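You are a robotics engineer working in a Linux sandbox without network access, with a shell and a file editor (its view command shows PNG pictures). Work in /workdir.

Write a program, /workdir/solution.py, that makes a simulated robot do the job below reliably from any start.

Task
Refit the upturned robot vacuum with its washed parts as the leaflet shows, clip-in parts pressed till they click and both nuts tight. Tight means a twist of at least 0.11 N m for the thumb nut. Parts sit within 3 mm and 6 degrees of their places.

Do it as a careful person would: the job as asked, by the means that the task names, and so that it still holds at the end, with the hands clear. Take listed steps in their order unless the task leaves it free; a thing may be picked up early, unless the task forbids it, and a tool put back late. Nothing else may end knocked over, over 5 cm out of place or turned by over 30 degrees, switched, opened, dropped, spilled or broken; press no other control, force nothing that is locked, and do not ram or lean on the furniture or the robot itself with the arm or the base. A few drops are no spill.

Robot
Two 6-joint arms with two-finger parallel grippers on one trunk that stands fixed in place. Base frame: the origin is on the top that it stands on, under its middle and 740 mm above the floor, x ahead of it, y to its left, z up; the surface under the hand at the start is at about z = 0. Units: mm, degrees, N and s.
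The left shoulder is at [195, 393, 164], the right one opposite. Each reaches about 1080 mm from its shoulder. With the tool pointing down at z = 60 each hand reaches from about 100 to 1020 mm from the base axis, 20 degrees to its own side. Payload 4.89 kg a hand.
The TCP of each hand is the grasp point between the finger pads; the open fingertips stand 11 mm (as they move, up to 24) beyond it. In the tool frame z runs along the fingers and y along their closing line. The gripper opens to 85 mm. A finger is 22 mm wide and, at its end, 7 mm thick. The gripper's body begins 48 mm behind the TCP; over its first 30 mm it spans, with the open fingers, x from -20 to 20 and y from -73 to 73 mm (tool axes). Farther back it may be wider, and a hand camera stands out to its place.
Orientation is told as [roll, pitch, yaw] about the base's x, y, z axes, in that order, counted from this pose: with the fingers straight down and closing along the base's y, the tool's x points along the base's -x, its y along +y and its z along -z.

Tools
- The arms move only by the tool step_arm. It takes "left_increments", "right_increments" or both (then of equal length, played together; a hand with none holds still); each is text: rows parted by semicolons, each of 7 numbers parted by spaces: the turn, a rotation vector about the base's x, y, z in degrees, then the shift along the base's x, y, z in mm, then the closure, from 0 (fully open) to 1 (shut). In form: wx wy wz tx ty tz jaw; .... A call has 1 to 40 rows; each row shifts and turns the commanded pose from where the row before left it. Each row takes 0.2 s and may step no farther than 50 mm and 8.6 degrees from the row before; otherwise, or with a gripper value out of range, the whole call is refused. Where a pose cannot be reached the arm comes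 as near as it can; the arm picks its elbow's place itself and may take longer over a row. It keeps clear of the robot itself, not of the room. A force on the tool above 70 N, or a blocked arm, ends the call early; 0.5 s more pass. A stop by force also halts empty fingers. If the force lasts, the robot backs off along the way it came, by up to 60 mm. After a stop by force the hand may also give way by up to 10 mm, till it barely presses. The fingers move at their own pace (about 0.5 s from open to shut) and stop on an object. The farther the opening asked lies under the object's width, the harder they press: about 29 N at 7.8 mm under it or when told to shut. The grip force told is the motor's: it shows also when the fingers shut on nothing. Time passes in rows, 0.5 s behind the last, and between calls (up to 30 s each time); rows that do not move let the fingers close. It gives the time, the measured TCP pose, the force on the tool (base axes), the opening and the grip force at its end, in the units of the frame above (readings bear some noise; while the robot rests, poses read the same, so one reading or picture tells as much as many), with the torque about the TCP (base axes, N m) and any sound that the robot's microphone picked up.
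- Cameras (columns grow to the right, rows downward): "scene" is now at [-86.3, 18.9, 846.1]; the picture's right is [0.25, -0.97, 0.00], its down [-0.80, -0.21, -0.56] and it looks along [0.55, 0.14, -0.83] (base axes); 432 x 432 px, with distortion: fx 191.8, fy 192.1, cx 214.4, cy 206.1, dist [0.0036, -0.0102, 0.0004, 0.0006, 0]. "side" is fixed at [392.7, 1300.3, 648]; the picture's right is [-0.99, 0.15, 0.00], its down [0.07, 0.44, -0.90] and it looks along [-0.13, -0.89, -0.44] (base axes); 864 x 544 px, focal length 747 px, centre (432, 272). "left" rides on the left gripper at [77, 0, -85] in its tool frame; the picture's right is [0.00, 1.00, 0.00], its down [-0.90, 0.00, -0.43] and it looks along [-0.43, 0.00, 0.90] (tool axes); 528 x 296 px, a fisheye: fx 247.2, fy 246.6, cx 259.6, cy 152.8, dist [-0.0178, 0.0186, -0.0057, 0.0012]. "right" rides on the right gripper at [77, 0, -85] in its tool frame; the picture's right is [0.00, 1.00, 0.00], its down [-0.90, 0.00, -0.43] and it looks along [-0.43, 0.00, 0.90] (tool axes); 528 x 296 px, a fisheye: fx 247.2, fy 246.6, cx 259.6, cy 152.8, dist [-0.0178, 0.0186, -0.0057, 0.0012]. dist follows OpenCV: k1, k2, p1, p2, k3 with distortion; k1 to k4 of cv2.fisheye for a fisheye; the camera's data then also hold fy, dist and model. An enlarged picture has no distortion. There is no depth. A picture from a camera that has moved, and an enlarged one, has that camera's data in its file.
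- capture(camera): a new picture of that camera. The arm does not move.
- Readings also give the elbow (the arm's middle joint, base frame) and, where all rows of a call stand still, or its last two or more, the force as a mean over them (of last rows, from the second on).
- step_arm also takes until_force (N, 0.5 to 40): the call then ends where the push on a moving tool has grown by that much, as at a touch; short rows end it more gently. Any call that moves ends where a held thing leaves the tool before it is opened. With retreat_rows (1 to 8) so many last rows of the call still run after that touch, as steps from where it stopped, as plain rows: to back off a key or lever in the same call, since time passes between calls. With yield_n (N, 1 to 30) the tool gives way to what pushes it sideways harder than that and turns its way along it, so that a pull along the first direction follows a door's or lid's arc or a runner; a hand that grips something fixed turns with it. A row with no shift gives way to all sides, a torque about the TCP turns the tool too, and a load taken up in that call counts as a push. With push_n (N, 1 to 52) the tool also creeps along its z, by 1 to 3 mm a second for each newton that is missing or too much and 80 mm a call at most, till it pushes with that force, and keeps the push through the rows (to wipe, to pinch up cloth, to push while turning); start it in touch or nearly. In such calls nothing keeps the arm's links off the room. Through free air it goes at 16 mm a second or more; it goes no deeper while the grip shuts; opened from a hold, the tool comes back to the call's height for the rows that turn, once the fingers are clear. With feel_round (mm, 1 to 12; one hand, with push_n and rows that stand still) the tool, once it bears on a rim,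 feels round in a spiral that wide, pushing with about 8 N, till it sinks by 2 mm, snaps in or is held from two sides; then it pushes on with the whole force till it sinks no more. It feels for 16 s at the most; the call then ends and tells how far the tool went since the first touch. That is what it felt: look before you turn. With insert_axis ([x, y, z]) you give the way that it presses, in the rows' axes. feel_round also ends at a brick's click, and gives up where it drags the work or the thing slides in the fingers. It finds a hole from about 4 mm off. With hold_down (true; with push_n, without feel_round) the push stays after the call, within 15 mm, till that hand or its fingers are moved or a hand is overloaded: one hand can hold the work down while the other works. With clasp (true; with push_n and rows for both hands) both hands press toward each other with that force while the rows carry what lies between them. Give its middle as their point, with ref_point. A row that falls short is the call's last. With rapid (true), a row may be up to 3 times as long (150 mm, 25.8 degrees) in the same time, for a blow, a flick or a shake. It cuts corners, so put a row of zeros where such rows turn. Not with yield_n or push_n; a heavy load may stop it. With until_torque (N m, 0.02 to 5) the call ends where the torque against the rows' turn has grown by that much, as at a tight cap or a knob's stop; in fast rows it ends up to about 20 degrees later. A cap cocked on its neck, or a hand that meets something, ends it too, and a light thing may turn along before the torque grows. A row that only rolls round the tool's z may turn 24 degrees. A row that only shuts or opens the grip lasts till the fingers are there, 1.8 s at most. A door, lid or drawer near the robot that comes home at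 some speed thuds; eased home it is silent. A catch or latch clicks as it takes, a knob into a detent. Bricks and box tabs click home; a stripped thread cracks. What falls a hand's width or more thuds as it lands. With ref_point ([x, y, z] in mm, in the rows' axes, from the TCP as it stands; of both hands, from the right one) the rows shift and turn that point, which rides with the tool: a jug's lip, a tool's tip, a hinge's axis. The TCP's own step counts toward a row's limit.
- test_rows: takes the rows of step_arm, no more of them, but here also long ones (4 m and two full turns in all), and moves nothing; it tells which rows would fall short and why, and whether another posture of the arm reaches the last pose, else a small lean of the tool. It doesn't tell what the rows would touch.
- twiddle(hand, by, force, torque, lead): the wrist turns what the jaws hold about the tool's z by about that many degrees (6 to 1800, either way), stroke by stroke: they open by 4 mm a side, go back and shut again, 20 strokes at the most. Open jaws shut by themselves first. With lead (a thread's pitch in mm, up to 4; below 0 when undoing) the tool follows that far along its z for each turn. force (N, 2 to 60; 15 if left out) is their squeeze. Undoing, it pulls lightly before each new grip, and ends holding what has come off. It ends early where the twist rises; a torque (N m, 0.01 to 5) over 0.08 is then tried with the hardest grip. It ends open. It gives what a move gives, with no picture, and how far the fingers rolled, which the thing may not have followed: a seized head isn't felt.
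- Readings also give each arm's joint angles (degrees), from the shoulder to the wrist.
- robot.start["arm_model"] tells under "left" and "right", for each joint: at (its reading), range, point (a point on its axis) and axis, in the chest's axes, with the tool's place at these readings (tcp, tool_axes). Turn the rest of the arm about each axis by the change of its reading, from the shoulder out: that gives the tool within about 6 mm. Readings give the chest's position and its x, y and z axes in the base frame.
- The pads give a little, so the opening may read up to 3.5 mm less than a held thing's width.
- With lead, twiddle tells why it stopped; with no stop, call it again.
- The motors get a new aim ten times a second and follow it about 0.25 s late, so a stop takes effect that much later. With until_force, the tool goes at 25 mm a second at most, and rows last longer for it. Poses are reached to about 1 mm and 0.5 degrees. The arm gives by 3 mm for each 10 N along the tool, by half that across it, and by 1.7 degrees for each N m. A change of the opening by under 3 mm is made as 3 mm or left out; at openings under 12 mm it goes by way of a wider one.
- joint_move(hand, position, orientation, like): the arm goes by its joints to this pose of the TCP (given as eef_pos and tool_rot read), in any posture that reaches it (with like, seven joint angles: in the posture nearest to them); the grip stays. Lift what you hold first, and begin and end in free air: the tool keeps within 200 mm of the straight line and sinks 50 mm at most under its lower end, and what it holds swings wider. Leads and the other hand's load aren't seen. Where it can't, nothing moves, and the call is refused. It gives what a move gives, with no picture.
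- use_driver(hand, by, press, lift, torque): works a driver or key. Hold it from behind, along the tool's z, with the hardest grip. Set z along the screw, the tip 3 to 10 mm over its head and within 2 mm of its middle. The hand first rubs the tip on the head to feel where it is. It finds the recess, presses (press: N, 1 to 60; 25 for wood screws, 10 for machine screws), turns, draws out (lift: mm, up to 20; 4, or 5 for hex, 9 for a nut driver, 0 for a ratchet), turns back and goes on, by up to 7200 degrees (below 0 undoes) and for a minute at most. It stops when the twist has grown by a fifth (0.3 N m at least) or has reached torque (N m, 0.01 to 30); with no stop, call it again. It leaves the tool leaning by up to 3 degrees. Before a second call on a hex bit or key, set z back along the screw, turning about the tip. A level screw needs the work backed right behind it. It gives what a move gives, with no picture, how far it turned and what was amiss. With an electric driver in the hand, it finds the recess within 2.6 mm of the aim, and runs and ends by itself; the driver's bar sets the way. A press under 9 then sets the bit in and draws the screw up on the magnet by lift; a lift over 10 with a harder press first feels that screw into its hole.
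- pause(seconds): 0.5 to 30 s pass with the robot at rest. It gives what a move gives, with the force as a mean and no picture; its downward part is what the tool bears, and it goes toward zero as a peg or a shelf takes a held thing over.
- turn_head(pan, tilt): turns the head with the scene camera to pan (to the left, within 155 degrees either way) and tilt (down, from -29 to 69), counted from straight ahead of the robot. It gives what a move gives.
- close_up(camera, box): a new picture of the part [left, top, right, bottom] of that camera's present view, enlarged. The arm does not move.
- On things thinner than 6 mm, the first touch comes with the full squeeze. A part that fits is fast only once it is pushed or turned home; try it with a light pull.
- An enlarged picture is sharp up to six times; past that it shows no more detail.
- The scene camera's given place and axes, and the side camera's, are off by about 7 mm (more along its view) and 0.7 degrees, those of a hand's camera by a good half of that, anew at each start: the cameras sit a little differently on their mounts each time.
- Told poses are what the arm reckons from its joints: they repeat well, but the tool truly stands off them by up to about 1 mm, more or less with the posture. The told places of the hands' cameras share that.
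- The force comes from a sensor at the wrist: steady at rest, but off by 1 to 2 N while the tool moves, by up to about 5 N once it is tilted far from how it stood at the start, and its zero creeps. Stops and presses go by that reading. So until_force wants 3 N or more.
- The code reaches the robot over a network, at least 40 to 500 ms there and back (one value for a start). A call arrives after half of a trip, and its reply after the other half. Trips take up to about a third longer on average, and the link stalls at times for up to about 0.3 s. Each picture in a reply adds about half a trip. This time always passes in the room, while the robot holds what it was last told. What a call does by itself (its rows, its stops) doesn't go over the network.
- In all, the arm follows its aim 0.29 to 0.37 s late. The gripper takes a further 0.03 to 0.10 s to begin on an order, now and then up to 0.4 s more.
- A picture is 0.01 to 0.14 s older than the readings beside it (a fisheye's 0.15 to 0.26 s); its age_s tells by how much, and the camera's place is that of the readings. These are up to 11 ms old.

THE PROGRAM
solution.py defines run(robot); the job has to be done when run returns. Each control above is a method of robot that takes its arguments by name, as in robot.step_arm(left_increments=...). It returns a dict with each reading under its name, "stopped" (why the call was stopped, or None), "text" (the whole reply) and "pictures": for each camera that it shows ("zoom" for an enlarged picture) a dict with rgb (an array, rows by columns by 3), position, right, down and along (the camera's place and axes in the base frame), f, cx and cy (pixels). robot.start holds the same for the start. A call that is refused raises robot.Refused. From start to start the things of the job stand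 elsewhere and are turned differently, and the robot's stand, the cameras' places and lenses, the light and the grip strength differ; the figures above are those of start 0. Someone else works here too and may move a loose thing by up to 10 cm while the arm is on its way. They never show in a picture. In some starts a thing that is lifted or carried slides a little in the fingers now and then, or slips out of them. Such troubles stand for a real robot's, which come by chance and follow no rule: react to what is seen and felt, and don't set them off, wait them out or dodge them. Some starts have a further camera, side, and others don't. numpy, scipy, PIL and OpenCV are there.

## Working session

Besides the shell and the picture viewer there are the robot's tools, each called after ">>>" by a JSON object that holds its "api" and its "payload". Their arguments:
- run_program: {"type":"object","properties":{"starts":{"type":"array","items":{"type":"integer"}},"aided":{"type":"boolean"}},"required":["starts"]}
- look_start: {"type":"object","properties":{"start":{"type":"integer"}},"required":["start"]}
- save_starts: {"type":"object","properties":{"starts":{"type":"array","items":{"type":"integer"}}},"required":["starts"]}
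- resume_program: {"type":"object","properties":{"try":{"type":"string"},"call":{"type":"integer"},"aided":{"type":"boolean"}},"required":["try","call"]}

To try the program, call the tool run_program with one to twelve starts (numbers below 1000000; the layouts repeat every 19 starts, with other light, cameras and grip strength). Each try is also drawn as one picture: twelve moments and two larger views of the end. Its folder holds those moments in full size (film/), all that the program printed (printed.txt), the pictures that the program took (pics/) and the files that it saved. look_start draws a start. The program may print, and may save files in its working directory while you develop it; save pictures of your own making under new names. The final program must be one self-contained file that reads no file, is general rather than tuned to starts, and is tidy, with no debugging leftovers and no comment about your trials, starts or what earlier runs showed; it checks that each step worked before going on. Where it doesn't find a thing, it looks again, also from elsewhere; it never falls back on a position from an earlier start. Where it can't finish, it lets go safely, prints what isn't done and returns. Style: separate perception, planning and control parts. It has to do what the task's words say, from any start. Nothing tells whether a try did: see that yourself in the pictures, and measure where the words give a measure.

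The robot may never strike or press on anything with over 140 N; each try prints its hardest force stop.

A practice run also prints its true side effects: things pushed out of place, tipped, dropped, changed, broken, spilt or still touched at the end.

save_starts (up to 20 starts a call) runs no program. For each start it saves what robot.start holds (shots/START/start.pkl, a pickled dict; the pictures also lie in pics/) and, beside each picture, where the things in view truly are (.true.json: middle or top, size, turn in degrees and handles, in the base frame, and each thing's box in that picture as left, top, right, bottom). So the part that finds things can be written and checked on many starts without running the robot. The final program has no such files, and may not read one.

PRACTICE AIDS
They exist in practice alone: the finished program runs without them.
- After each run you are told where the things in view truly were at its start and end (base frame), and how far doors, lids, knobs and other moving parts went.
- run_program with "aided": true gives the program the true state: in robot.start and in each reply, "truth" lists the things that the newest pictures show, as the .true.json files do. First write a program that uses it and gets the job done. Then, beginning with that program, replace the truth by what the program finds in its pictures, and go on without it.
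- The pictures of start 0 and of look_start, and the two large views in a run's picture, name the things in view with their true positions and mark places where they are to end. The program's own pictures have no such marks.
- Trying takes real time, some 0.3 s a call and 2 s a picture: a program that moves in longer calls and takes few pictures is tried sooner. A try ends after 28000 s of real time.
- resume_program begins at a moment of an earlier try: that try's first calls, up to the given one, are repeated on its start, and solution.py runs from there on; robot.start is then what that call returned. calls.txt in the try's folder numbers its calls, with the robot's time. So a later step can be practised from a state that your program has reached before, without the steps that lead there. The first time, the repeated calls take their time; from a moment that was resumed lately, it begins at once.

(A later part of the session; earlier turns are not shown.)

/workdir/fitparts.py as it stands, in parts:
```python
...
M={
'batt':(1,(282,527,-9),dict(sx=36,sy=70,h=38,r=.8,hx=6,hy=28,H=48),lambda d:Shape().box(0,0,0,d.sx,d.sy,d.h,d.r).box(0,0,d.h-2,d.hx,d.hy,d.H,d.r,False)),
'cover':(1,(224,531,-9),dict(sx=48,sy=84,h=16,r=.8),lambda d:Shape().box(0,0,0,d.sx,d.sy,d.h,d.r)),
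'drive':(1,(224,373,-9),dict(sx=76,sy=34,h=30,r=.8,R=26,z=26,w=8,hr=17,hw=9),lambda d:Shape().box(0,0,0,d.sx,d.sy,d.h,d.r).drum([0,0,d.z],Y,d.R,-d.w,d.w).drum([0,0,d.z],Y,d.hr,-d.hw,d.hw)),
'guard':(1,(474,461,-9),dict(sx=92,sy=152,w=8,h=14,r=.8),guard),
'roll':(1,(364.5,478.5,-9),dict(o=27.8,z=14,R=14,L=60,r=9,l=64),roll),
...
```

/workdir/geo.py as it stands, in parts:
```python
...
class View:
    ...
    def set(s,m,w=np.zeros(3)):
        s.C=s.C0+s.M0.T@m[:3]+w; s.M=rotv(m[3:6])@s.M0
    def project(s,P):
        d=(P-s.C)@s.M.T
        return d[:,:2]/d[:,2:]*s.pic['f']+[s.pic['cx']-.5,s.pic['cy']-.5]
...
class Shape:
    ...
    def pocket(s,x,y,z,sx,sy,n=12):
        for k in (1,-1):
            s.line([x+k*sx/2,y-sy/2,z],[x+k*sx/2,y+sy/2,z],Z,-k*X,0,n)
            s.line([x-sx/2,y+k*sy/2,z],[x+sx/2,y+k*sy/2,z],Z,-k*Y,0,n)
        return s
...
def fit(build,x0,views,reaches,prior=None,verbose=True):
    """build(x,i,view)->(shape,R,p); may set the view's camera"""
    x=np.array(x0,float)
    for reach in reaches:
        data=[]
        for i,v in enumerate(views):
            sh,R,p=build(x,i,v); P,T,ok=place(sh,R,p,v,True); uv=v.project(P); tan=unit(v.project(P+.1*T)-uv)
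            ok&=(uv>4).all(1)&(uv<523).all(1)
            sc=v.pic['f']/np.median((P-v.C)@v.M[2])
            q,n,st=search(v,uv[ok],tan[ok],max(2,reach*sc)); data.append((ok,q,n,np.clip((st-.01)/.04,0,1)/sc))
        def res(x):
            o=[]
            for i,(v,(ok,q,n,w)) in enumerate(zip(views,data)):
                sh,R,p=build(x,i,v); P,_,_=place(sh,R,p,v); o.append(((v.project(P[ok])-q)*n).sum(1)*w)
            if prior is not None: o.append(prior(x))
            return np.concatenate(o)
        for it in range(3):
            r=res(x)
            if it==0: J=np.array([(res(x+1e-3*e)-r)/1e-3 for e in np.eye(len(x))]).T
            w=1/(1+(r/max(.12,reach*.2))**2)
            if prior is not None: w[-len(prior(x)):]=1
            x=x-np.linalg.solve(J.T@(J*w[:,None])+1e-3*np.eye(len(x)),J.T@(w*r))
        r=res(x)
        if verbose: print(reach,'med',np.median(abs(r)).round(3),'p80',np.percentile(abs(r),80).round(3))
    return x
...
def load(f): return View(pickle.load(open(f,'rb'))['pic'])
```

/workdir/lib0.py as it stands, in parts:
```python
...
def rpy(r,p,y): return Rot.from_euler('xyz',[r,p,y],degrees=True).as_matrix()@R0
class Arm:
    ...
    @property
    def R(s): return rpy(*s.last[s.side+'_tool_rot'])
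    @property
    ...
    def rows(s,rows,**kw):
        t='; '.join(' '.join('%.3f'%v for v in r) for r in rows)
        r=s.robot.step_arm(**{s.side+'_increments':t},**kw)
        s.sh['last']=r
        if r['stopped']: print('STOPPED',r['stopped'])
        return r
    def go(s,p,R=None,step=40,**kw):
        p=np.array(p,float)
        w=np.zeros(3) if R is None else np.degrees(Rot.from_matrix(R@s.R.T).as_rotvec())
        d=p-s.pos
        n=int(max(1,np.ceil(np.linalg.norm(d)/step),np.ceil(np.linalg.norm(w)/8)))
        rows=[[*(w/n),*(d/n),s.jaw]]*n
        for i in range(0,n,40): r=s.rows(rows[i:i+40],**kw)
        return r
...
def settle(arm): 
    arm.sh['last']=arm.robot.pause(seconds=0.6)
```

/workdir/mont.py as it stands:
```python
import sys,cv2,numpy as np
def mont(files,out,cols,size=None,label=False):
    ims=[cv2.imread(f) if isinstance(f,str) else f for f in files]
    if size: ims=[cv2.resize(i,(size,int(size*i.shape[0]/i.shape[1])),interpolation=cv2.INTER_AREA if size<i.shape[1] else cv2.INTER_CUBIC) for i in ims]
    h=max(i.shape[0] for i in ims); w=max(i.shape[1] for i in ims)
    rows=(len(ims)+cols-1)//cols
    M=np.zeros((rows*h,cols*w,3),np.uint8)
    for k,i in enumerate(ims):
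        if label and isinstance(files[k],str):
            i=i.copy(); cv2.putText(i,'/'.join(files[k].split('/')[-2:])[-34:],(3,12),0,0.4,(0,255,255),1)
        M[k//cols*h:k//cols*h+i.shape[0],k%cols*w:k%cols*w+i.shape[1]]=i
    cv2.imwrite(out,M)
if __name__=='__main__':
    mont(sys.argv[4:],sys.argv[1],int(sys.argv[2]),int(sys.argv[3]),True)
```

>>> {"api": "run_program", "payload": {"starts": [0]}}

```text
start 0: the program ran to its end; ended at 126 s after 98 calls; force stops 0; side effects: none; picture: runs/010_start0/film.png
truly, at the start (base frame, mm): robot vacuum middle [360.0, 100.0, 46.0], turned -90.0 degrees; battery pack middle [282.0, 527.0, 28.0], turned -99.0 degrees; orange roller middle [392.0, 474.0, 18.0], turned -99.0 degrees; green roller middle [337.0, 483.0, 18.0], turned -99.0 degrees; side brush middle [468.0, 335.0, 11.0], turned -99.0 degrees; side brush middle [384.0, 348.0, 11.0], turned -99.0 degrees; dust cup middle [485.0, -176.0, 31.0], turned -94.0 degrees; foam filter middle [407.0, -146.0, 29.0], turned -94.0 degrees; pleated filter middle [401.0, -231.0, 29.0], turned -94.0 degrees; mop pad middle [227.0, -175.0, 10.0], turned -94.0 degrees; mop pad middle [222.0, -265.0, 10.0], turned -94.0 degrees; battery cover middle [224.0, 531.0, 12.0], turned -99.0 degrees; drive module middle [234.0, 438.0, 30.0], turned -99.0 degrees; drive module middle [224.0, 373.0, 30.0], turned -99.0 degrees; castor middle [311.0, -226.0, 24.0], turned -94.0 degrees; roller guard middle [474.0, 461.0, 11.0], turned -99.0 degrees
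truly, at the end (base frame, mm): robot vacuum middle [360.0, 100.0, 46.0], turned -90.0 degrees; battery pack middle [282.0, 527.0, 28.0], turned -99.0 degrees; orange roller middle [392.0, 474.0, 18.0], turned -99.0 degrees; green roller middle [337.0, 483.0, 18.0], turned -99.0 degrees; side brush middle [468.0, 335.0, 11.0], turned -99.0 degrees; side brush middle [384.0, 348.0, 11.0], turned -99.0 degrees; dust cup middle [485.0, -176.0, 31.0], turned -94.0 degrees; foam filter middle [407.0, -146.0, 29.0], turned -94.0 degrees; pleated filter middle [401.0, -231.0, 29.0], turned -94.0 degrees; mop pad middle [227.0, -175.0, 10.0], turned -94.0 degrees; mop pad middle [222.0, -265.0, 10.0], turned -94.0 degrees; battery cover middle [224.0, 531.0, 12.0], turned -99.0 degrees; drive module middle [234.0, 438.0, 30.0], turned -99.0 degrees; drive module middle [224.0, 373.0, 30.0], turned -99.0 degrees; castor middle [311.0, -226.0, 24.0], turned -94.0 degrees; roller guard middle [474.0, 461.0, 11.0], turned -99.0 degrees
] 1 0 err [0.1 0.1 0.2 0.  0.  0. ] unsettled 0.0
 [0.  0.3 0. ] [0. 0. 0.] 1 0 err [ 0.1 -0.2  0.2  0.   0.   0. ] unsettled 0.0
 [0. 0. 0.] [0.  0.  0.2] 1 0 err [ 0.  -0.2  0.2  0.   0.  -0.2] unsettled 0.0
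 [0. 0. 0.] [0.  0.  0.2] 1 0 err [ 0.1 -0.2  0.2  0.   0.   0.1] unsettled 0.0
 [0. 0. 0.] [0.  0.  0.2] 1 0 err [ 0.  -0.2  0.2  0.   0.  -0.1] unsettled 0.1
 [0. 0. 0.] [0.  0.  0.2] 1 0 err [ 0.1 -0.2  0.2  0.   0.  -0.3] unsettled 0.0
 [ 0.  0. -3.] [0.  0.  0.2] 1 0 err [-0.2 -0.2 -0.1  0.   0.  -0. ] unsettled 0.0
 [ 0.  0. -3.] [0.  0.  0.2] 1 0 err [ 0.   0.  -0.3  0.   0.  -0.2] unsettled 0.1
 [ 0.  0. -3.] [0.  0.  0.2] 1 0 err [-0.2 -0.3 -0.3  0.   0.   0.1] unsettled 0.2
 [ 0.  0. -3.] [0.  0.  0.2] 1 0 err [-0.2 -0.1 -0.1  0.   0.  -0.1] unsettled 0.1
 [ 0.3  0.  -3. ] [0. 0. 0.] 1 0 err [-0.3 -0.2  0.4  0.   0.  -0.1] unsettled 0.1
 [ 0.3  0.  -3. ] [0. 0. 0.] 1 0 err [ 0.3  0.2  0.3  0.   0.  -0.1] unsettled 0.0
 [ 0.3  0.  -3. ] [0. 0. 0.] 1 0 err [-0.   0.2  0.1  0.   0.  -0.1] unsettled 0.0
 [ 0.3  0.  -3. ] [0. 0. 0.] 1 0 err [-0.1  0.2  0.4  0.   0.  -0.1] unsettled 0.0
 [ 0.   0.3 -3. ] [0. 0. 0.] 1 0 err [-0.1 -0.2  0.3  0.   0.  -0.1] unsettled 0.0
 [ 0.   0.3 -3. ] [0. 0. 0.] 1 0 err [-0.6  0.4  0.2  0.   0.  -0.1] unsettled 0.1
 [ 0.   0.3 -3. ] [0. 0. 0.] 1 0 err [-0.5  0.4  0.2  0.   0.  -0.1] unsettled 0.1
 [ 0.   0.3 -3. ] [0. 0. 0.] 1 0 err [-0.2  0.   0.   0.   0.  -0.1] unsettled 0.1
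uf [  0.   0. -10.] [0. 0. 0.] 10 0 err [-0.3  0.1  0.5  0.   0.  -0.1] unsettled 0.1
uf [  0.   0. -10.] [0. 0. 0.] 10 0 err [-0.   0.4  0.2  0.   0.  -0.1] unsettled 0.0
 [ 0.  0. 10.] [0. 0. 0.] 1 3 err [-0.3  0.2 -0.1  0.   0.  -0.1] unsettled 0.0
 [ 0.  0. 10.] [0. 0. 0.] 1 3 err [-0.4  0.1  0.   0.   0.  -0.1] unsettled 0.0
 [-50.  50.   0.] [ 0.  0. 60.] 8 0 err [ 0.4  -0.3   0.   -0.14 -0.26 -0.1 ] unsettled 0.1
 [  0.   0. -10.] [0. 0. 0.] 2 0 err [ 0.5  -0.3  -0.2  -0.14 -0.26 -0.1 ] unsettled 0.1
 [  0.   0. -10.] [0. 0. 0.] 2 0 err [ 0.4  -0.5   0.7  -0.14 -0.26 -0.1 ] unsettled 0.1
 [  0.   0. -10.] [0. 0. 0.] 2 0 err [ 0.4  -0.5   0.6  -0.14 -0.26 -0.1 ] unsettled 0.2
 [ 50. -50.  30.] [  0.   0. -90.] 12 3 err [ 1.   -0.2   0.1   0.13 -0.18  0.2 ] unsettled 0.1
 [  0.   0. -10.] [0. 0. 0.] 2 0 err [ 1.   -0.3  -0.1   0.13 -0.18  0.2 ] unsettled 0.1
 [  0.   0. -10.] [0. 0. 0.] 2 0 err [ 0.4  -0.7   0.    0.13 -0.18  0.2 ] unsettled 0.1
 [  0.   0. -10.] [0. 0. 0.] 2 0 err [ 0.4  -0.5   0.    0.13 -0.18  0.2 ] unsettled 0.1
```

```bash
cd /workdir; head -32 runs/010_start0/printed.txt
```

```text
 [-152.8  146.1  -90.6] [0. 0. 0.] 8 0 err [-0.1 -0.1  0.   0.   0.   0. ] unsettled 0.3
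 [ 0.  0. -5.] [0. 0. 0.] 1 0 err [-0.3  0.2  0.1  0.   0.   0. ] unsettled 0.1
 [ 0.  0. -5.] [0. 0. 0.] 1 0 err [-0.2 -0.1 -0.2  0.   0.   0. ] unsettled 0.2
 [ 0.  0. -5.] [0. 0. 0.] 1 0 err [-0.3 -0.1  0.   0.   0.   0. ] unsettled 0.1
 [0. 0. 5.] [0. 0. 0.] 5 0 err [-0.2  0.  -0.1  0.   0.   0. ] unsettled 0.1
 [0. 0. 5.] [0. 0. 0.] 5 0 err [-0.2  0.1  0.1  0.   0.   0. ] unsettled 0.1
 [0. 0. 5.] [0. 0. 0.] 5 0 err [0.1 0.  0.1 0.  0.  0. ] unsettled 0.1
 [ 0.  0. -2.] [0. 0. 0.] 1 0 err [0.1 0.  0.1 0.  0.  0. ] unsettled 0.1
 [ 0.  0. -2.] [0. 0. 0.] 1 0 err [-0.1  0.   0.2  0.   0.   0. ] unsettled 0.0
 [ 0.  0. -2.] [0. 0. 0.] 1 0 err [0.  0.1 0.1 0.  0.  0. ] unsettled 0.1
 [3. 0. 0.] [0. 0. 0.] 1 0 err [-0.2  0.8  0.2  0.   0.   0. ] unsettled 0.1
 [3. 0. 0.] [0. 0. 0.] 1 0 err [-0.3  0.3 -0.1  0.   0.   0. ] unsettled 0.2
 [3. 0. 0.] [0. 0. 0.] 1 0 err [0.1 0.4 0.1 0.  0.  0. ] unsettled 0.1
 [0. 3. 0.] [0. 0. 0.] 1 0 err [-0.5  0.6 -0.2  0.   0.   0. ] unsettled 0.1
 [0. 3. 0.] [0. 0. 0.] 1 0 err [-0.2  0.5  0.   0.   0.   0. ] unsettled 0.2
 [0. 3. 0.] [0. 0. 0.] 1 0 err [-0.1  0.5  0.1  0.   0.   0. ] unsettled 0.1
 [0.  0.3 0. ] [0. 0. 0.] 1 0 err [-0.1  0.2  0.1  0.   0.   0. ] unsettled 0.0
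 [0.  0.3 0. ] [0. 0. 0.] 1 0 err [-0.1 -0.1  0.1  0.   0.   0. ] unsettled 0.0
 [0.  0.3 0. ] [0. 0. 0.] 1 0 err [0.  0.4 0.2 0.  0.  0. ] unsettled 0.1
 [0.  0.3 0. ] [0. 0. 0.] 1 0 err [0.1 0.1 0.2 0.  0.  0. ] unsettled 0.0
 [0.  0.3 0. ] [0. 0. 0.] 1 0 err [ 0.1 -0.2  0.2  0.   0.   0. ] unsettled 0.0
 [0. 0. 0.] [0.  0.  0.2] 1 0 err [ 0.  -0.2  0.2  0.   0.  -0.2] unsettled 0.0
 [0. 0. 0.] [0.  0.  0.2] 1 0 err [ 0.1 -0.2  0.2  0.   0.   0.1] unsettled 0.0
 [0. 0. 0.] [0.  0.  0.2] 1 0 err [ 0.  -0.2  0.2  0.   0.  -0.1] unsettled 0.1
 [0. 0. 0.] [0.  0.  0.2] 1 0 err [ 0.1 -0.2  0.2  0.   0.  -0.3] unsettled 0.0
 [ 0.  0. -3.] [0.  0.  0.2] 1 0 err [-0.2 -0.2 -0.1  0.   0.  -0. ] unsettled 0.0
 [ 0.  0. -3.] [0.  0.  0.2] 1 0 err [ 0.   0.  -0.3  0.   0.  -0.2] unsettled 0.1
 [ 0.  0. -3.] [0.  0.  0.2] 1 0 err [-0.2 -0.3 -0.3  0.   0.   0.1] unsettled 0.2
 [ 0.  0. -3.] [0.  0.  0.2] 1 0 err [-0.2 -0.1 -0.1  0.   0.  -0.1] unsettled 0.1
 [ 0.3  0.  -3. ] [0. 0. 0.] 1 0 err [-0.3 -0.2  0.4  0.   0.  -0.1] unsettled 0.1
 [ 0.3  0.  -3. ] [0. 0. 0.] 1 0 err [ 0.3  0.2  0.3  0.   0.  -0.1] unsettled 0.0
 [ 0.3  0.  -3. ] [0. 0. 0.] 1 0 err [-0.   0.2  0.1  0.   0.  -0.1] unsettled 0.0
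```

```bash
cd /workdir; cat > ex9.py <<'E'
def run(robot):
    np.set_printoptions(precision=2,suppress=True,linewidth=160)
    sh={'last':robot.start}
    A=Arm(robot,'right',sh)
    A.go([400,50,200],rpy(0,0,0)); settle(A)
    def sweep(k,s,n,**kw):
        last=None
        for i in range(n):
            r=[0]*7; r[k]=s; A.rows([r],**kw)
            now=np.r_[A.pos,A.last['right_tool_rot']]
            if last is None or abs(now-last).max()>.15: print(k,round((i+1)*s,2),now,A.last['right_joint angles'])
            last=now
    sweep(3,.15,30); sweep(4,.15,30); sweep(5,.15,30); sweep(0,.1,14); sweep(1,.1,14); sweep(2,.1,14)
    print('yield'); sweep(3,.15,14,yield_n=10)
    print('uf'); sweep(3,.15,14,until_force=10)
E
cat lib0.py ex9.py > solution.py; sed -i 's/        return r$/        return r/' lib0.py; python3 - <<'E'
import re
s=open('/workdir/geo.py').read()
s=s.replace("            sc=v.pic['f']/np.median((P-v.C)@v.M[2])\n","            sc=v.pic['f']/np.median((P-v.C)@v.M[2])\n            if not ok.any(): print('none visible',i,x); ok[0]=True\n")
open('/workdir/geo.py','w').write(s)
E
python3 fitparts.py lid 2>&1 | tail -4
```

```text
none visible 1 [ -0.65   0.03  -0.14   0.21  54.34 114.93  20.62   2.15  -0.01  -0.32  -0.29   0.25  -0.1   -0.41   0.21   0.34   0.92  -0.45   0.08  -0.16]
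none visible 1 [  0.44  -0.14  -0.     0.2   56.51 115.02  22.07   1.96   0.22  -0.36  -1.06  -0.01  -0.01  -0.02   0.36   0.34   0.65  -0.57   0.03   0.42]
lid [ 478.28 -300.62    4.49   -3.48] {'sx': 54.94, 'sy': 113.4, 'h': 22.09, 'r': -0.75} 0.52
```

>>> {"api": "run_program", "payload": {"starts": [0]}}

```text
start 0: the program ran to its end; ended at 166 s after 162 calls; force stops 0; side effects: none; picture: runs/011_start0/film.png
truly, at the start (base frame, mm): robot vacuum middle [360.0, 100.0, 46.0], turned -90.0 degrees; battery pack middle [282.0, 527.0, 28.0], turned -99.0 degrees; orange roller middle [392.0, 474.0, 18.0], turned -99.0 degrees; green roller middle [337.0, 483.0, 18.0], turned -99.0 degrees; side brush middle [468.0, 335.0, 11.0], turned -99.0 degrees; side brush middle [384.0, 348.0, 11.0], turned -99.0 degrees; dust cup middle [485.0, -176.0, 31.0], turned -94.0 degrees; foam filter middle [407.0, -146.0, 29.0], turned -94.0 degrees; pleated filter middle [401.0, -231.0, 29.0], turned -94.0 degrees; mop pad middle [227.0, -175.0, 10.0], turned -94.0 degrees; mop pad middle [222.0, -265.0, 10.0], turned -94.0 degrees; battery cover middle [224.0, 531.0, 12.0], turned -99.0 degrees; drive module middle [234.0, 438.0, 30.0], turned -99.0 degrees; drive module middle [224.0, 373.0, 30.0], turned -99.0 degrees; castor middle [311.0, -226.0, 24.0], turned -94.0 degrees; roller guard middle [474.0, 461.0, 11.0], turned -99.0 degrees
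truly, at the end (base frame, mm): robot vacuum middle [360.0, 100.0, 46.0], turned -90.0 degrees; battery pack middle [282.0, 527.0, 28.0], turned -99.0 degrees; orange roller middle [392.0, 474.0, 18.0], turned -99.0 degrees; green roller middle [337.0, 483.0, 18.0], turned -99.0 degrees; side brush middle [468.0, 335.0, 11.0], turned -99.0 degrees; side brush middle [384.0, 348.0, 11.0], turned -99.0 degrees; dust cup middle [485.0, -176.0, 31.0], turned -94.0 degrees; foam filter middle [407.0, -146.0, 29.0], turned -94.0 degrees; pleated filter middle [401.0, -231.0, 29.0], turned -94.0 degrees; mop pad middle [227.0, -175.0, 10.0], turned -94.0 degrees; mop pad middle [222.0, -265.0, 10.0], turned -94.0 degrees; battery cover middle [224.0, 531.0, 12.0], turned -99.0 degrees; drive module middle [234.0, 438.0, 30.0], turned -99.0 degrees; drive module middle [224.0, 373.0, 30.0], turned -99.0 degrees; castor middle [311.0, -226.0, 24.0], turned -94.0 degrees; roller guard middle [474.0, 461.0, 11.0], turned -99.0 degrees
. ] [40.7, 13.3, 0.0, 96.9, 110.2, 90.0, 40.7]
3 3.9 [402.4  50.6 200.    0.    0.    0. ] [40.6, 13.4, 0.0, 96.8, 110.2, 90.0, 40.6]
4 0.15 [402.5  50.6 200.    0.    0.    0. ] [40.6, 13.4, 0.0, 96.8, 110.2, 90.0, 40.6]
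4 1.65 [402.2  51.8 200.    0.    0.    0. ] [40.7, 13.5, 0.0, 96.7, 110.2, 90.0, 40.7]
4 3.15 [403.   52.6 199.9   0.    0.    0. ] [40.8, 13.7, 0.0, 96.5, 110.1, 90.0, 40.8]
4 3.3 [403.1  52.5 200.1   0.    0.    0. ] [40.8, 13.6, 0.0, 96.5, 110.2, 90.0, 40.7]
4 4.2 [402.5  53.5 199.9   0.    0.    0. ] [40.9, 13.7, 0.0, 96.4, 110.1, 90.0, 40.8]
5 0.15 [402.5  53.5 199.9   0.    0.    0. ] [40.8, 13.7, 0.0, 96.4, 110.1, 90.0, 40.8]
5 1.05 [402.7  53.6 200.8   0.    0.    0. ] [40.8, 13.7, 0.0, 96.3, 110.0, 90.0, 40.8]
5 2.4 [402.7  53.5 201.8   0.    0.    0. ] [40.8, 13.6, 0.0, 96.2, 109.9, 90.0, 40.8]
5 3.9 [402.6  53.3 202.8   0.    0.    0. ] [40.8, 13.6, 0.0, 96.1, 109.7, 90.0, 40.8]
0 0.1 [402.6  53.3 202.7   0.    0.    0. ] [40.8, 13.6, 0.0, 96.1, 109.7, 90.0, 40.8]
0 0.4 [402.6  53.2 202.7   0.5   0.1   0. ] [40.6, 13.4, 0.0, 96.4, 110.1, 89.5, 40.6]
0 0.9 [402.7  53.1 202.7   1.    0.2   0. ] [40.4, 13.3, 0.0, 96.7, 110.4, 89.1, 40.4]
0 1.4 [402.6  53.  202.7   1.4   0.    0. ] [40.4, 13.0, 0.0, 97.1, 111.1, 88.9, 40.4]
1 0.1 [402.6  53.  202.7   1.4   0.    0. ] [40.4, 13.0, 0.0, 97.1, 111.1, 88.9, 40.4]
1 0.3 [402.6  53.  202.7   1.3   0.4   0. ] [40.3, 13.2, 0.0, 96.8, 110.5, 88.7, 40.3]
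1 0.9 [402.7  53.1 202.6   1.2   1.    0. ] [40.2, 13.4, 0.0, 96.4, 109.8, 88.5, 40.2]
1 1.3 [402.8  53.2 202.6   1.5   1.5   0. ] [39.9, 13.4, 0.0, 96.4, 109.6, 87.9, 39.9]
2 0.1 [402.7  53.2 202.6   1.5   1.4   0. ] [40.0, 13.4, 0.0, 96.4, 109.7, 88.0, 40.0]
2 0.4 [402.7  53.2 202.6   1.5   1.4   0.5] [40.0, 13.4, 0.0, 96.4, 109.6, 88.0, 39.5]
2 0.9 [402.7  53.2 202.6   1.5   1.4   1. ] [40.0, 13.4, 0.0, 96.4, 109.6, 88.0, 39.0]
2 1.4 [402.7  53.2 202.6   1.5   1.4   1.5] [40.0, 13.4, 0.0, 96.3, 109.6, 88.0, 38.5]
yield
3 0.15 [402.7  53.2 202.6   1.5   1.4   1.5] [40.0, 13.4, 0.0, 96.3, 109.6, 88.0, 38.5]
3 1.2 [403.7  53.7 202.6   1.5   1.4   1.5] [39.9, 13.5, 0.0, 96.2, 109.6, 88.0, 38.4]
uf
3 0.15 [403.7  53.7 202.5   1.5   1.4   1.5] [39.9, 13.5, 0.0, 96.2, 109.6, 88.0, 38.4]
3 0.75 [404.9  54.  202.6   1.5   1.4   1.5] [39.9, 13.6, 0.0, 96.1, 109.5, 88.0, 38.4]
3 1.5 [404.9  52.9 202.6   1.5   1.4   1.5] [39.8, 13.5, 0.0, 96.2, 109.6, 88.0, 38.3]
3 2.1 [406.   53.1 202.7   1.5   1.4   1.5] [39.8, 13.6, 0.0, 96.1, 109.5, 88.0, 38.3]
```

```bash
cd /workdir; head -22 runs/011_start0/printed.txt
```

```text
3 0.15 [399.9  50.  200.1   0.    0.    0. ] [40.8, 13.1, 0.0, 97.2, 110.3, 90.0, 40.8]
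3 0.9 [400.8  50.2 200.    0.    0.    0. ] [40.7, 13.2, 0.0, 97.0, 110.3, 90.0, 40.7]
3 2.4 [401.6  50.4 199.9   0.    0.    0. ] [40.7, 13.3, 0.0, 96.9, 110.2, 90.0, 40.7]
3 3.9 [402.4  50.6 200.    0.    0.    0. ] [40.6, 13.4, 0.0, 96.8, 110.2, 90.0, 40.6]
4 0.15 [402.5  50.6 200.    0.    0.    0. ] [40.6, 13.4, 0.0, 96.8, 110.2, 90.0, 40.6]
4 1.65 [402.2  51.8 200.    0.    0.    0. ] [40.7, 13.5, 0.0, 96.7, 110.2, 90.0, 40.7]
4 3.15 [403.   52.6 199.9   0.    0.    0. ] [40.8, 13.7, 0.0, 96.5, 110.1, 90.0, 40.8]
4 3.3 [403.1  52.5 200.1   0.    0.    0. ] [40.8, 13.6, 0.0, 96.5, 110.2, 90.0, 40.7]
4 4.2 [402.5  53.5 199.9   0.    0.    0. ] [40.9, 13.7, 0.0, 96.4, 110.1, 90.0, 40.8]
5 0.15 [402.5  53.5 199.9   0.    0.    0. ] [40.8, 13.7, 0.0, 96.4, 110.1, 90.0, 40.8]
5 1.05 [402.7  53.6 200.8   0.    0.    0. ] [40.8, 13.7, 0.0, 96.3, 110.0, 90.0, 40.8]
5 2.4 [402.7  53.5 201.8   0.    0.    0. ] [40.8, 13.6, 0.0, 96.2, 109.9, 90.0, 40.8]
5 3.9 [402.6  53.3 202.8   0.    0.    0. ] [40.8, 13.6, 0.0, 96.1, 109.7, 90.0, 40.8]
0 0.1 [402.6  53.3 202.7   0.    0.    0. ] [40.8, 13.6, 0.0, 96.1, 109.7, 90.0, 40.8]
0 0.4 [402.6  53.2 202.7   0.5   0.1   0. ] [40.6, 13.4, 0.0, 96.4, 110.1, 89.5, 40.6]
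0 0.9 [402.7  53.1 202.7   1.    0.2   0. ] [40.4, 13.3, 0.0, 96.7, 110.4, 89.1, 40.4]
0 1.4 [402.6  53.  202.7   1.4   0.    0. ] [40.4, 13.0, 0.0, 97.1, 111.1, 88.9, 40.4]
1 0.1 [402.6  53.  202.7   1.4   0.    0. ] [40.4, 13.0, 0.0, 97.1, 111.1, 88.9, 40.4]
1 0.3 [402.6  53.  202.7   1.3   0.4   0. ] [40.3, 13.2, 0.0, 96.8, 110.5, 88.7, 40.3]
1 0.9 [402.7  53.1 202.6   1.2   1.    0. ] [40.2, 13.4, 0.0, 96.4, 109.8, 88.5, 40.2]
1 1.3 [402.8  53.2 202.6   1.5   1.5   0. ] [39.9, 13.4, 0.0, 96.4, 109.6, 87.9, 39.9]
2 0.1 [402.7  53.2 202.6   1.5   1.4   0. ] [40.0, 13.4, 0.0, 96.4, 109.7, 88.0, 40.0]
```

```bash
cd /workdir/src; cat > 10_geometry.py <<'E'
"""Refits the upturned robot vacuum with its washed parts, in the leaflet's order.

Units are mm, degrees and N. Poses are 4 x 4 matrices. The vacuum's frame stands on the table
under its middle, with x toward the castor; a part's frame is under its middle, turned as fitted.
"""
from dataclasses import dataclass, field

import cv2
import numpy as np
from scipy.spatial.transform import Rotation

# ======================================================================================
# Geometry
# ======================================================================================

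X, Y, Z = np.eye(3)


def unit(v):
    return v / np.maximum(np.linalg.norm(v, axis=-1, keepdims=True), 1e-12)


def twist(six):
    """The pose given by a shift and a rotation vector."""
    pose = np.eye(4)
    pose[:3, :3] = cv2.Rodrigues(np.radians(np.asarray(six[3:], float)))[0]
    pose[:3, 3] = six[:3]
    return pose


def shift(x=0.0, y=0.0, z=0.0):
    return twist([x, y, z, 0, 0, 0])


def spin(axis, degrees):
    return twist([0, 0, 0, *(axis * degrees)])


def invert(pose):
    return np.linalg.inv(pose)


def carry(pose, points):
    return points @ pose[:3, :3].T + pose[:3, 3]


def difference(a, b):
    """Shift and rotation vector, in the common frame's axes, that lead from pose a to pose b."""
    turn = Rotation.from_matrix(b[:3, :3] @ a[:3, :3].T).as_rotvec(degrees=True)
    return np.r_[b[:3, 3] - a[:3, 3], turn]


def stepped(pose, six):
    """The pose shifted, and turned about its own origin, in the common frame's axes."""
    result = twist([0, 0, 0, *six[3:]]) @ pose
    result[:3, 3] = pose[:3, 3] + six[:3]
    return result


def heading(pose):
    return np.degrees(np.arctan2(pose[1, 0], pose[0, 0]))


def tilt(pose):
    return np.degrees(np.arccos(np.clip(pose[2, 2], -1, 1)))


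def wrap(angle, period=360):
    return (angle + period / 2) % period - period / 2


def level(pose):
    return shift(*pose[:3, 3]) @ spin(Z, heading(pose))


class Shape:
    """Boxes, drums and balls, with points on the edges that show in a picture."""

    def __init__(self):
        self.edges, self.boxes, self.drums, self.balls = [], [], [], []

    def _edge(self, points, tangent, face1, face2, rounding, weight):
        ones = np.ones((len(points), 1))
        self.edges.append(np.hstack([points, ones * tangent, ones * face1, ones * face2,
                                     ones * rounding, ones * weight]))

    def line(self, a, b, face1, face2, rounding=0.0, weight=1.0):
        a, b = np.array(a, float), np.array(b, float)
        count = int(np.clip(np.linalg.norm(b - a) / 3, 4, 20))
        along = (np.arange(count)[:, None] + 1) / (count + 1)
        self._edge(a + along * (b - a), unit(b - a), face1, face2, rounding, weight)
        return self

    def rim(self, x, y, z, size_x, size_y):
        """The upper edge of a rectangular pocket."""
        a, b = size_x / 2, size_y / 2
        for k in (1, -1):
            self.line([x + k * a, y - b, z], [x + k * a, y + b, z], Z, -k * X)
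            self.line([x - a, y + k * b, z], [x + a, y + k * b, z], Z, -k * Y)
        return self

    def circle(self, centre, axis, radius, up=1, out=1, weight=1.0):
        u = unit(np.cross(axis, [0.3, 0.5, 0.8]))
        angles = np.linspace(0, 2 * np.pi, int(np.clip(2.5 * radius, 16, 160)), endpoint=False)[:, None]
        radial = np.cos(angles) * u + np.sin(angles) * np.cross(axis, u)
        self._edge(centre + radius * radial, np.cross(axis, radial), axis * up, radial * out, 0, weight)
        return self

    def block(self, low, high):
        """A box that hides things but has no edges of its own."""
        low, high = np.array(low, float), np.array(high, float)
        self.boxes.append((np.minimum(low, high), np.maximum(low, high)))
        return self

    def box(self, x, y, size_x, size_y, bottom, top, rounding=0.8, foot=0.4):
        centre, half = np.array([x, y, (bottom + top) / 2]), np.array([size_x, size_y, top - bottom]) / 2
        self.block(centre - half, centre + half)
        core = np.diag(half - rounding)
        for i, j, k in ((0, 1, 2), (1, 2, 0), (2, 0, 1)):
            for a, b in ((1, 1), (1, -1), (-1, 1), (-1, -1)):
                offset = a * core[j] + b * core[k]
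                weight = foot if offset[2] < 0 else 1.0
                if weight:
                    self.line(centre + offset - core[i], centre + offset + core[i],
                              a * np.eye(3)[j], b * np.eye(3)[k], rounding, weight)
        return self

    def drum(self, centre, axis, radius, start, end, weights=(0.4, 1.0)):
        centre = np.array(centre, float)
        self.drums.append((centre, axis, radius, start, end))
        for place, up, weight in zip((start, end), (-1, 1), weights):
            if weight:
                self.circle(centre + place * axis, axis, radius, up, 1, weight)
        return self

    def ball(self, centre, radius):
        self.balls.append((np.array(centre, float), radius))
        return self

    def hides(self, points, eye, margin=-0.35):
        """Which points lie behind the shape, grown by the margin, as seen from the eye."""
        ray, hidden = eye - points, np.zeros(len(points), bool)
        with np.errstate(all="ignore"):
            for low, high in self.boxes:
                a, b = (low - margin - points) / ray, (high + margin - points) / ray
                enter, leave = np.minimum(a, b).max(1), np.maximum(a, b).min(1)
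                hidden |= (leave > enter) & (leave > 0) & (enter < 1)
            for centre, axis, radius, start, end in self.drums:
                height, rise = (points - centre) @ axis, ray @ axis
                p, d = points - centre - np.outer(height, axis), ray - np.outer(rise, axis)
                dd, pd = (d * d).sum(1), (p * d).sum(1)
                root = np.sqrt(pd ** 2 - dd * ((p * p).sum(1) - (radius + margin) ** 2))
                a, b = (start - margin - height) / rise, (end + margin - height) / rise
                enter = np.maximum((-pd - root) / dd, np.minimum(a, b))
                leave = np.minimum((-pd + root) / dd, np.maximum(a, b))
                hidden |= (leave > enter) & (leave > 0) & (enter < 1)
            for centre, radius in self.balls:
                p = points - centre
                dd, pd = (ray * ray).sum(1), (p * ray).sum(1)
                hidden |= np.sqrt(pd ** 2 - dd * ((p * p).sum(1) - (radius + margin) ** 2)) > pd
        return hidden

    def outline(self, eye):
        """Points, tangents and weights of the edges and silhouettes seen from the eye."""
        edges = np.vstack(self.edges)
        core, tangent, face1, face2 = (edges[:, i:i + 3] for i in (0, 3, 6, 9))
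        sight, corner = unit(eye - core), unit(face1 + face2)
        facing1, facing2 = (sight * face1).sum(1), (sight * face2).sum(1)
        across = unit(np.cross(tangent, sight))
        across *= np.sign((across * corner).sum(1))[:, None]
        crease = (facing1 > 0) & (facing2 > 0)
        points = [core + edges[:, 12:13] * np.where(crease[:, None], corner, across)]
        tangents = [tangent]
        weights = [edges[:, 13] * np.where(crease, 0.6, 1.0) * (np.maximum(facing1, facing2) > 0.1)]
        for centre, axis, radius, start, end in self.drums:
            toward = eye - centre - ((eye - centre) @ axis) * axis
            cosine, toward = radius / max(np.linalg.norm(toward), 1e-6), unit(toward)
            count = int(np.clip((end - start) / 2, 3, 24))
            along = np.linspace(start, end, count + 2)[1:-1, None] * axis
            for side in (1, -1) if cosine < 0.6 else ():
                radial = cosine * toward + side * np.sqrt(1 - cosine ** 2) * np.cross(axis, toward)
                points.append(centre + radius * radial + along)
                tangents.append(np.tile(axis, (count, 1)))
                weights.append(np.ones(count))
        for centre, radius in self.balls:
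            cosine, toward = radius / np.linalg.norm(eye - centre), unit(eye - centre)
            ring = Shape().circle(centre + radius * cosine * toward, toward, radius * np.sqrt(1 - cosine ** 2))
            points.append(ring.edges[0][:, :3])
            tangents.append(ring.edges[0][:, 3:6])
            weights.append(ring.edges[0][:, 13])
        points, tangents, weights = np.vstack(points), np.vstack(tangents), np.concatenate(weights)
        seen = (weights > 0) & ~self.hides(points, eye)
        return points[seen], tangents[seen], weights[seen]


E
cd ..; python3 - <<'E'
from geo import *
MO=pickle.load(open('mount0.pkl','rb'))
import json
def rect(v,z,x0,y0,half,s):
    xs=np.arange(-half,half,s); G=np.stack(np.meshgrid(-xs,-xs),-1); P=np.c_[x0+G[...,1].ravel(),y0+G[...,0].ravel(),np.full(len(xs)**2,z)]
    uv=v.project(P).astype(np.float32).reshape(len(xs),len(xs),2); im=cv2.remap(v.rgb,uv[...,0],uv[...,1],2)[...,::-1].copy()
    im=(255*(im/255.)**.7).astype(np.uint8)
    for k in range(-half//10*10+10,half,10):
        c=int((half-k)/s); cv2.line(im,(c,0),(c,8 if k else 500),(255,0,255)); cv2.line(im,(0,c),(8 if k else 500,c),(255,0,255))
    return im
a=load('runs/008_start0/brush0.pkl'); a.set(MO[1]); b=load('runs/005_start0/v_cs.pkl'); b.set(MO[0]); c=load('runs/008_start0/vr12.pkl'); c.set(MO[0])
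from mont import mont
mont([rect(a,7,378,349.5,50,.2),rect(b,66.3,360+127,100,50,.2),rect(c,66.3,360+89,189,50,.2)],'/tmp/a.png',3)
E
```

```text
(no output)
```

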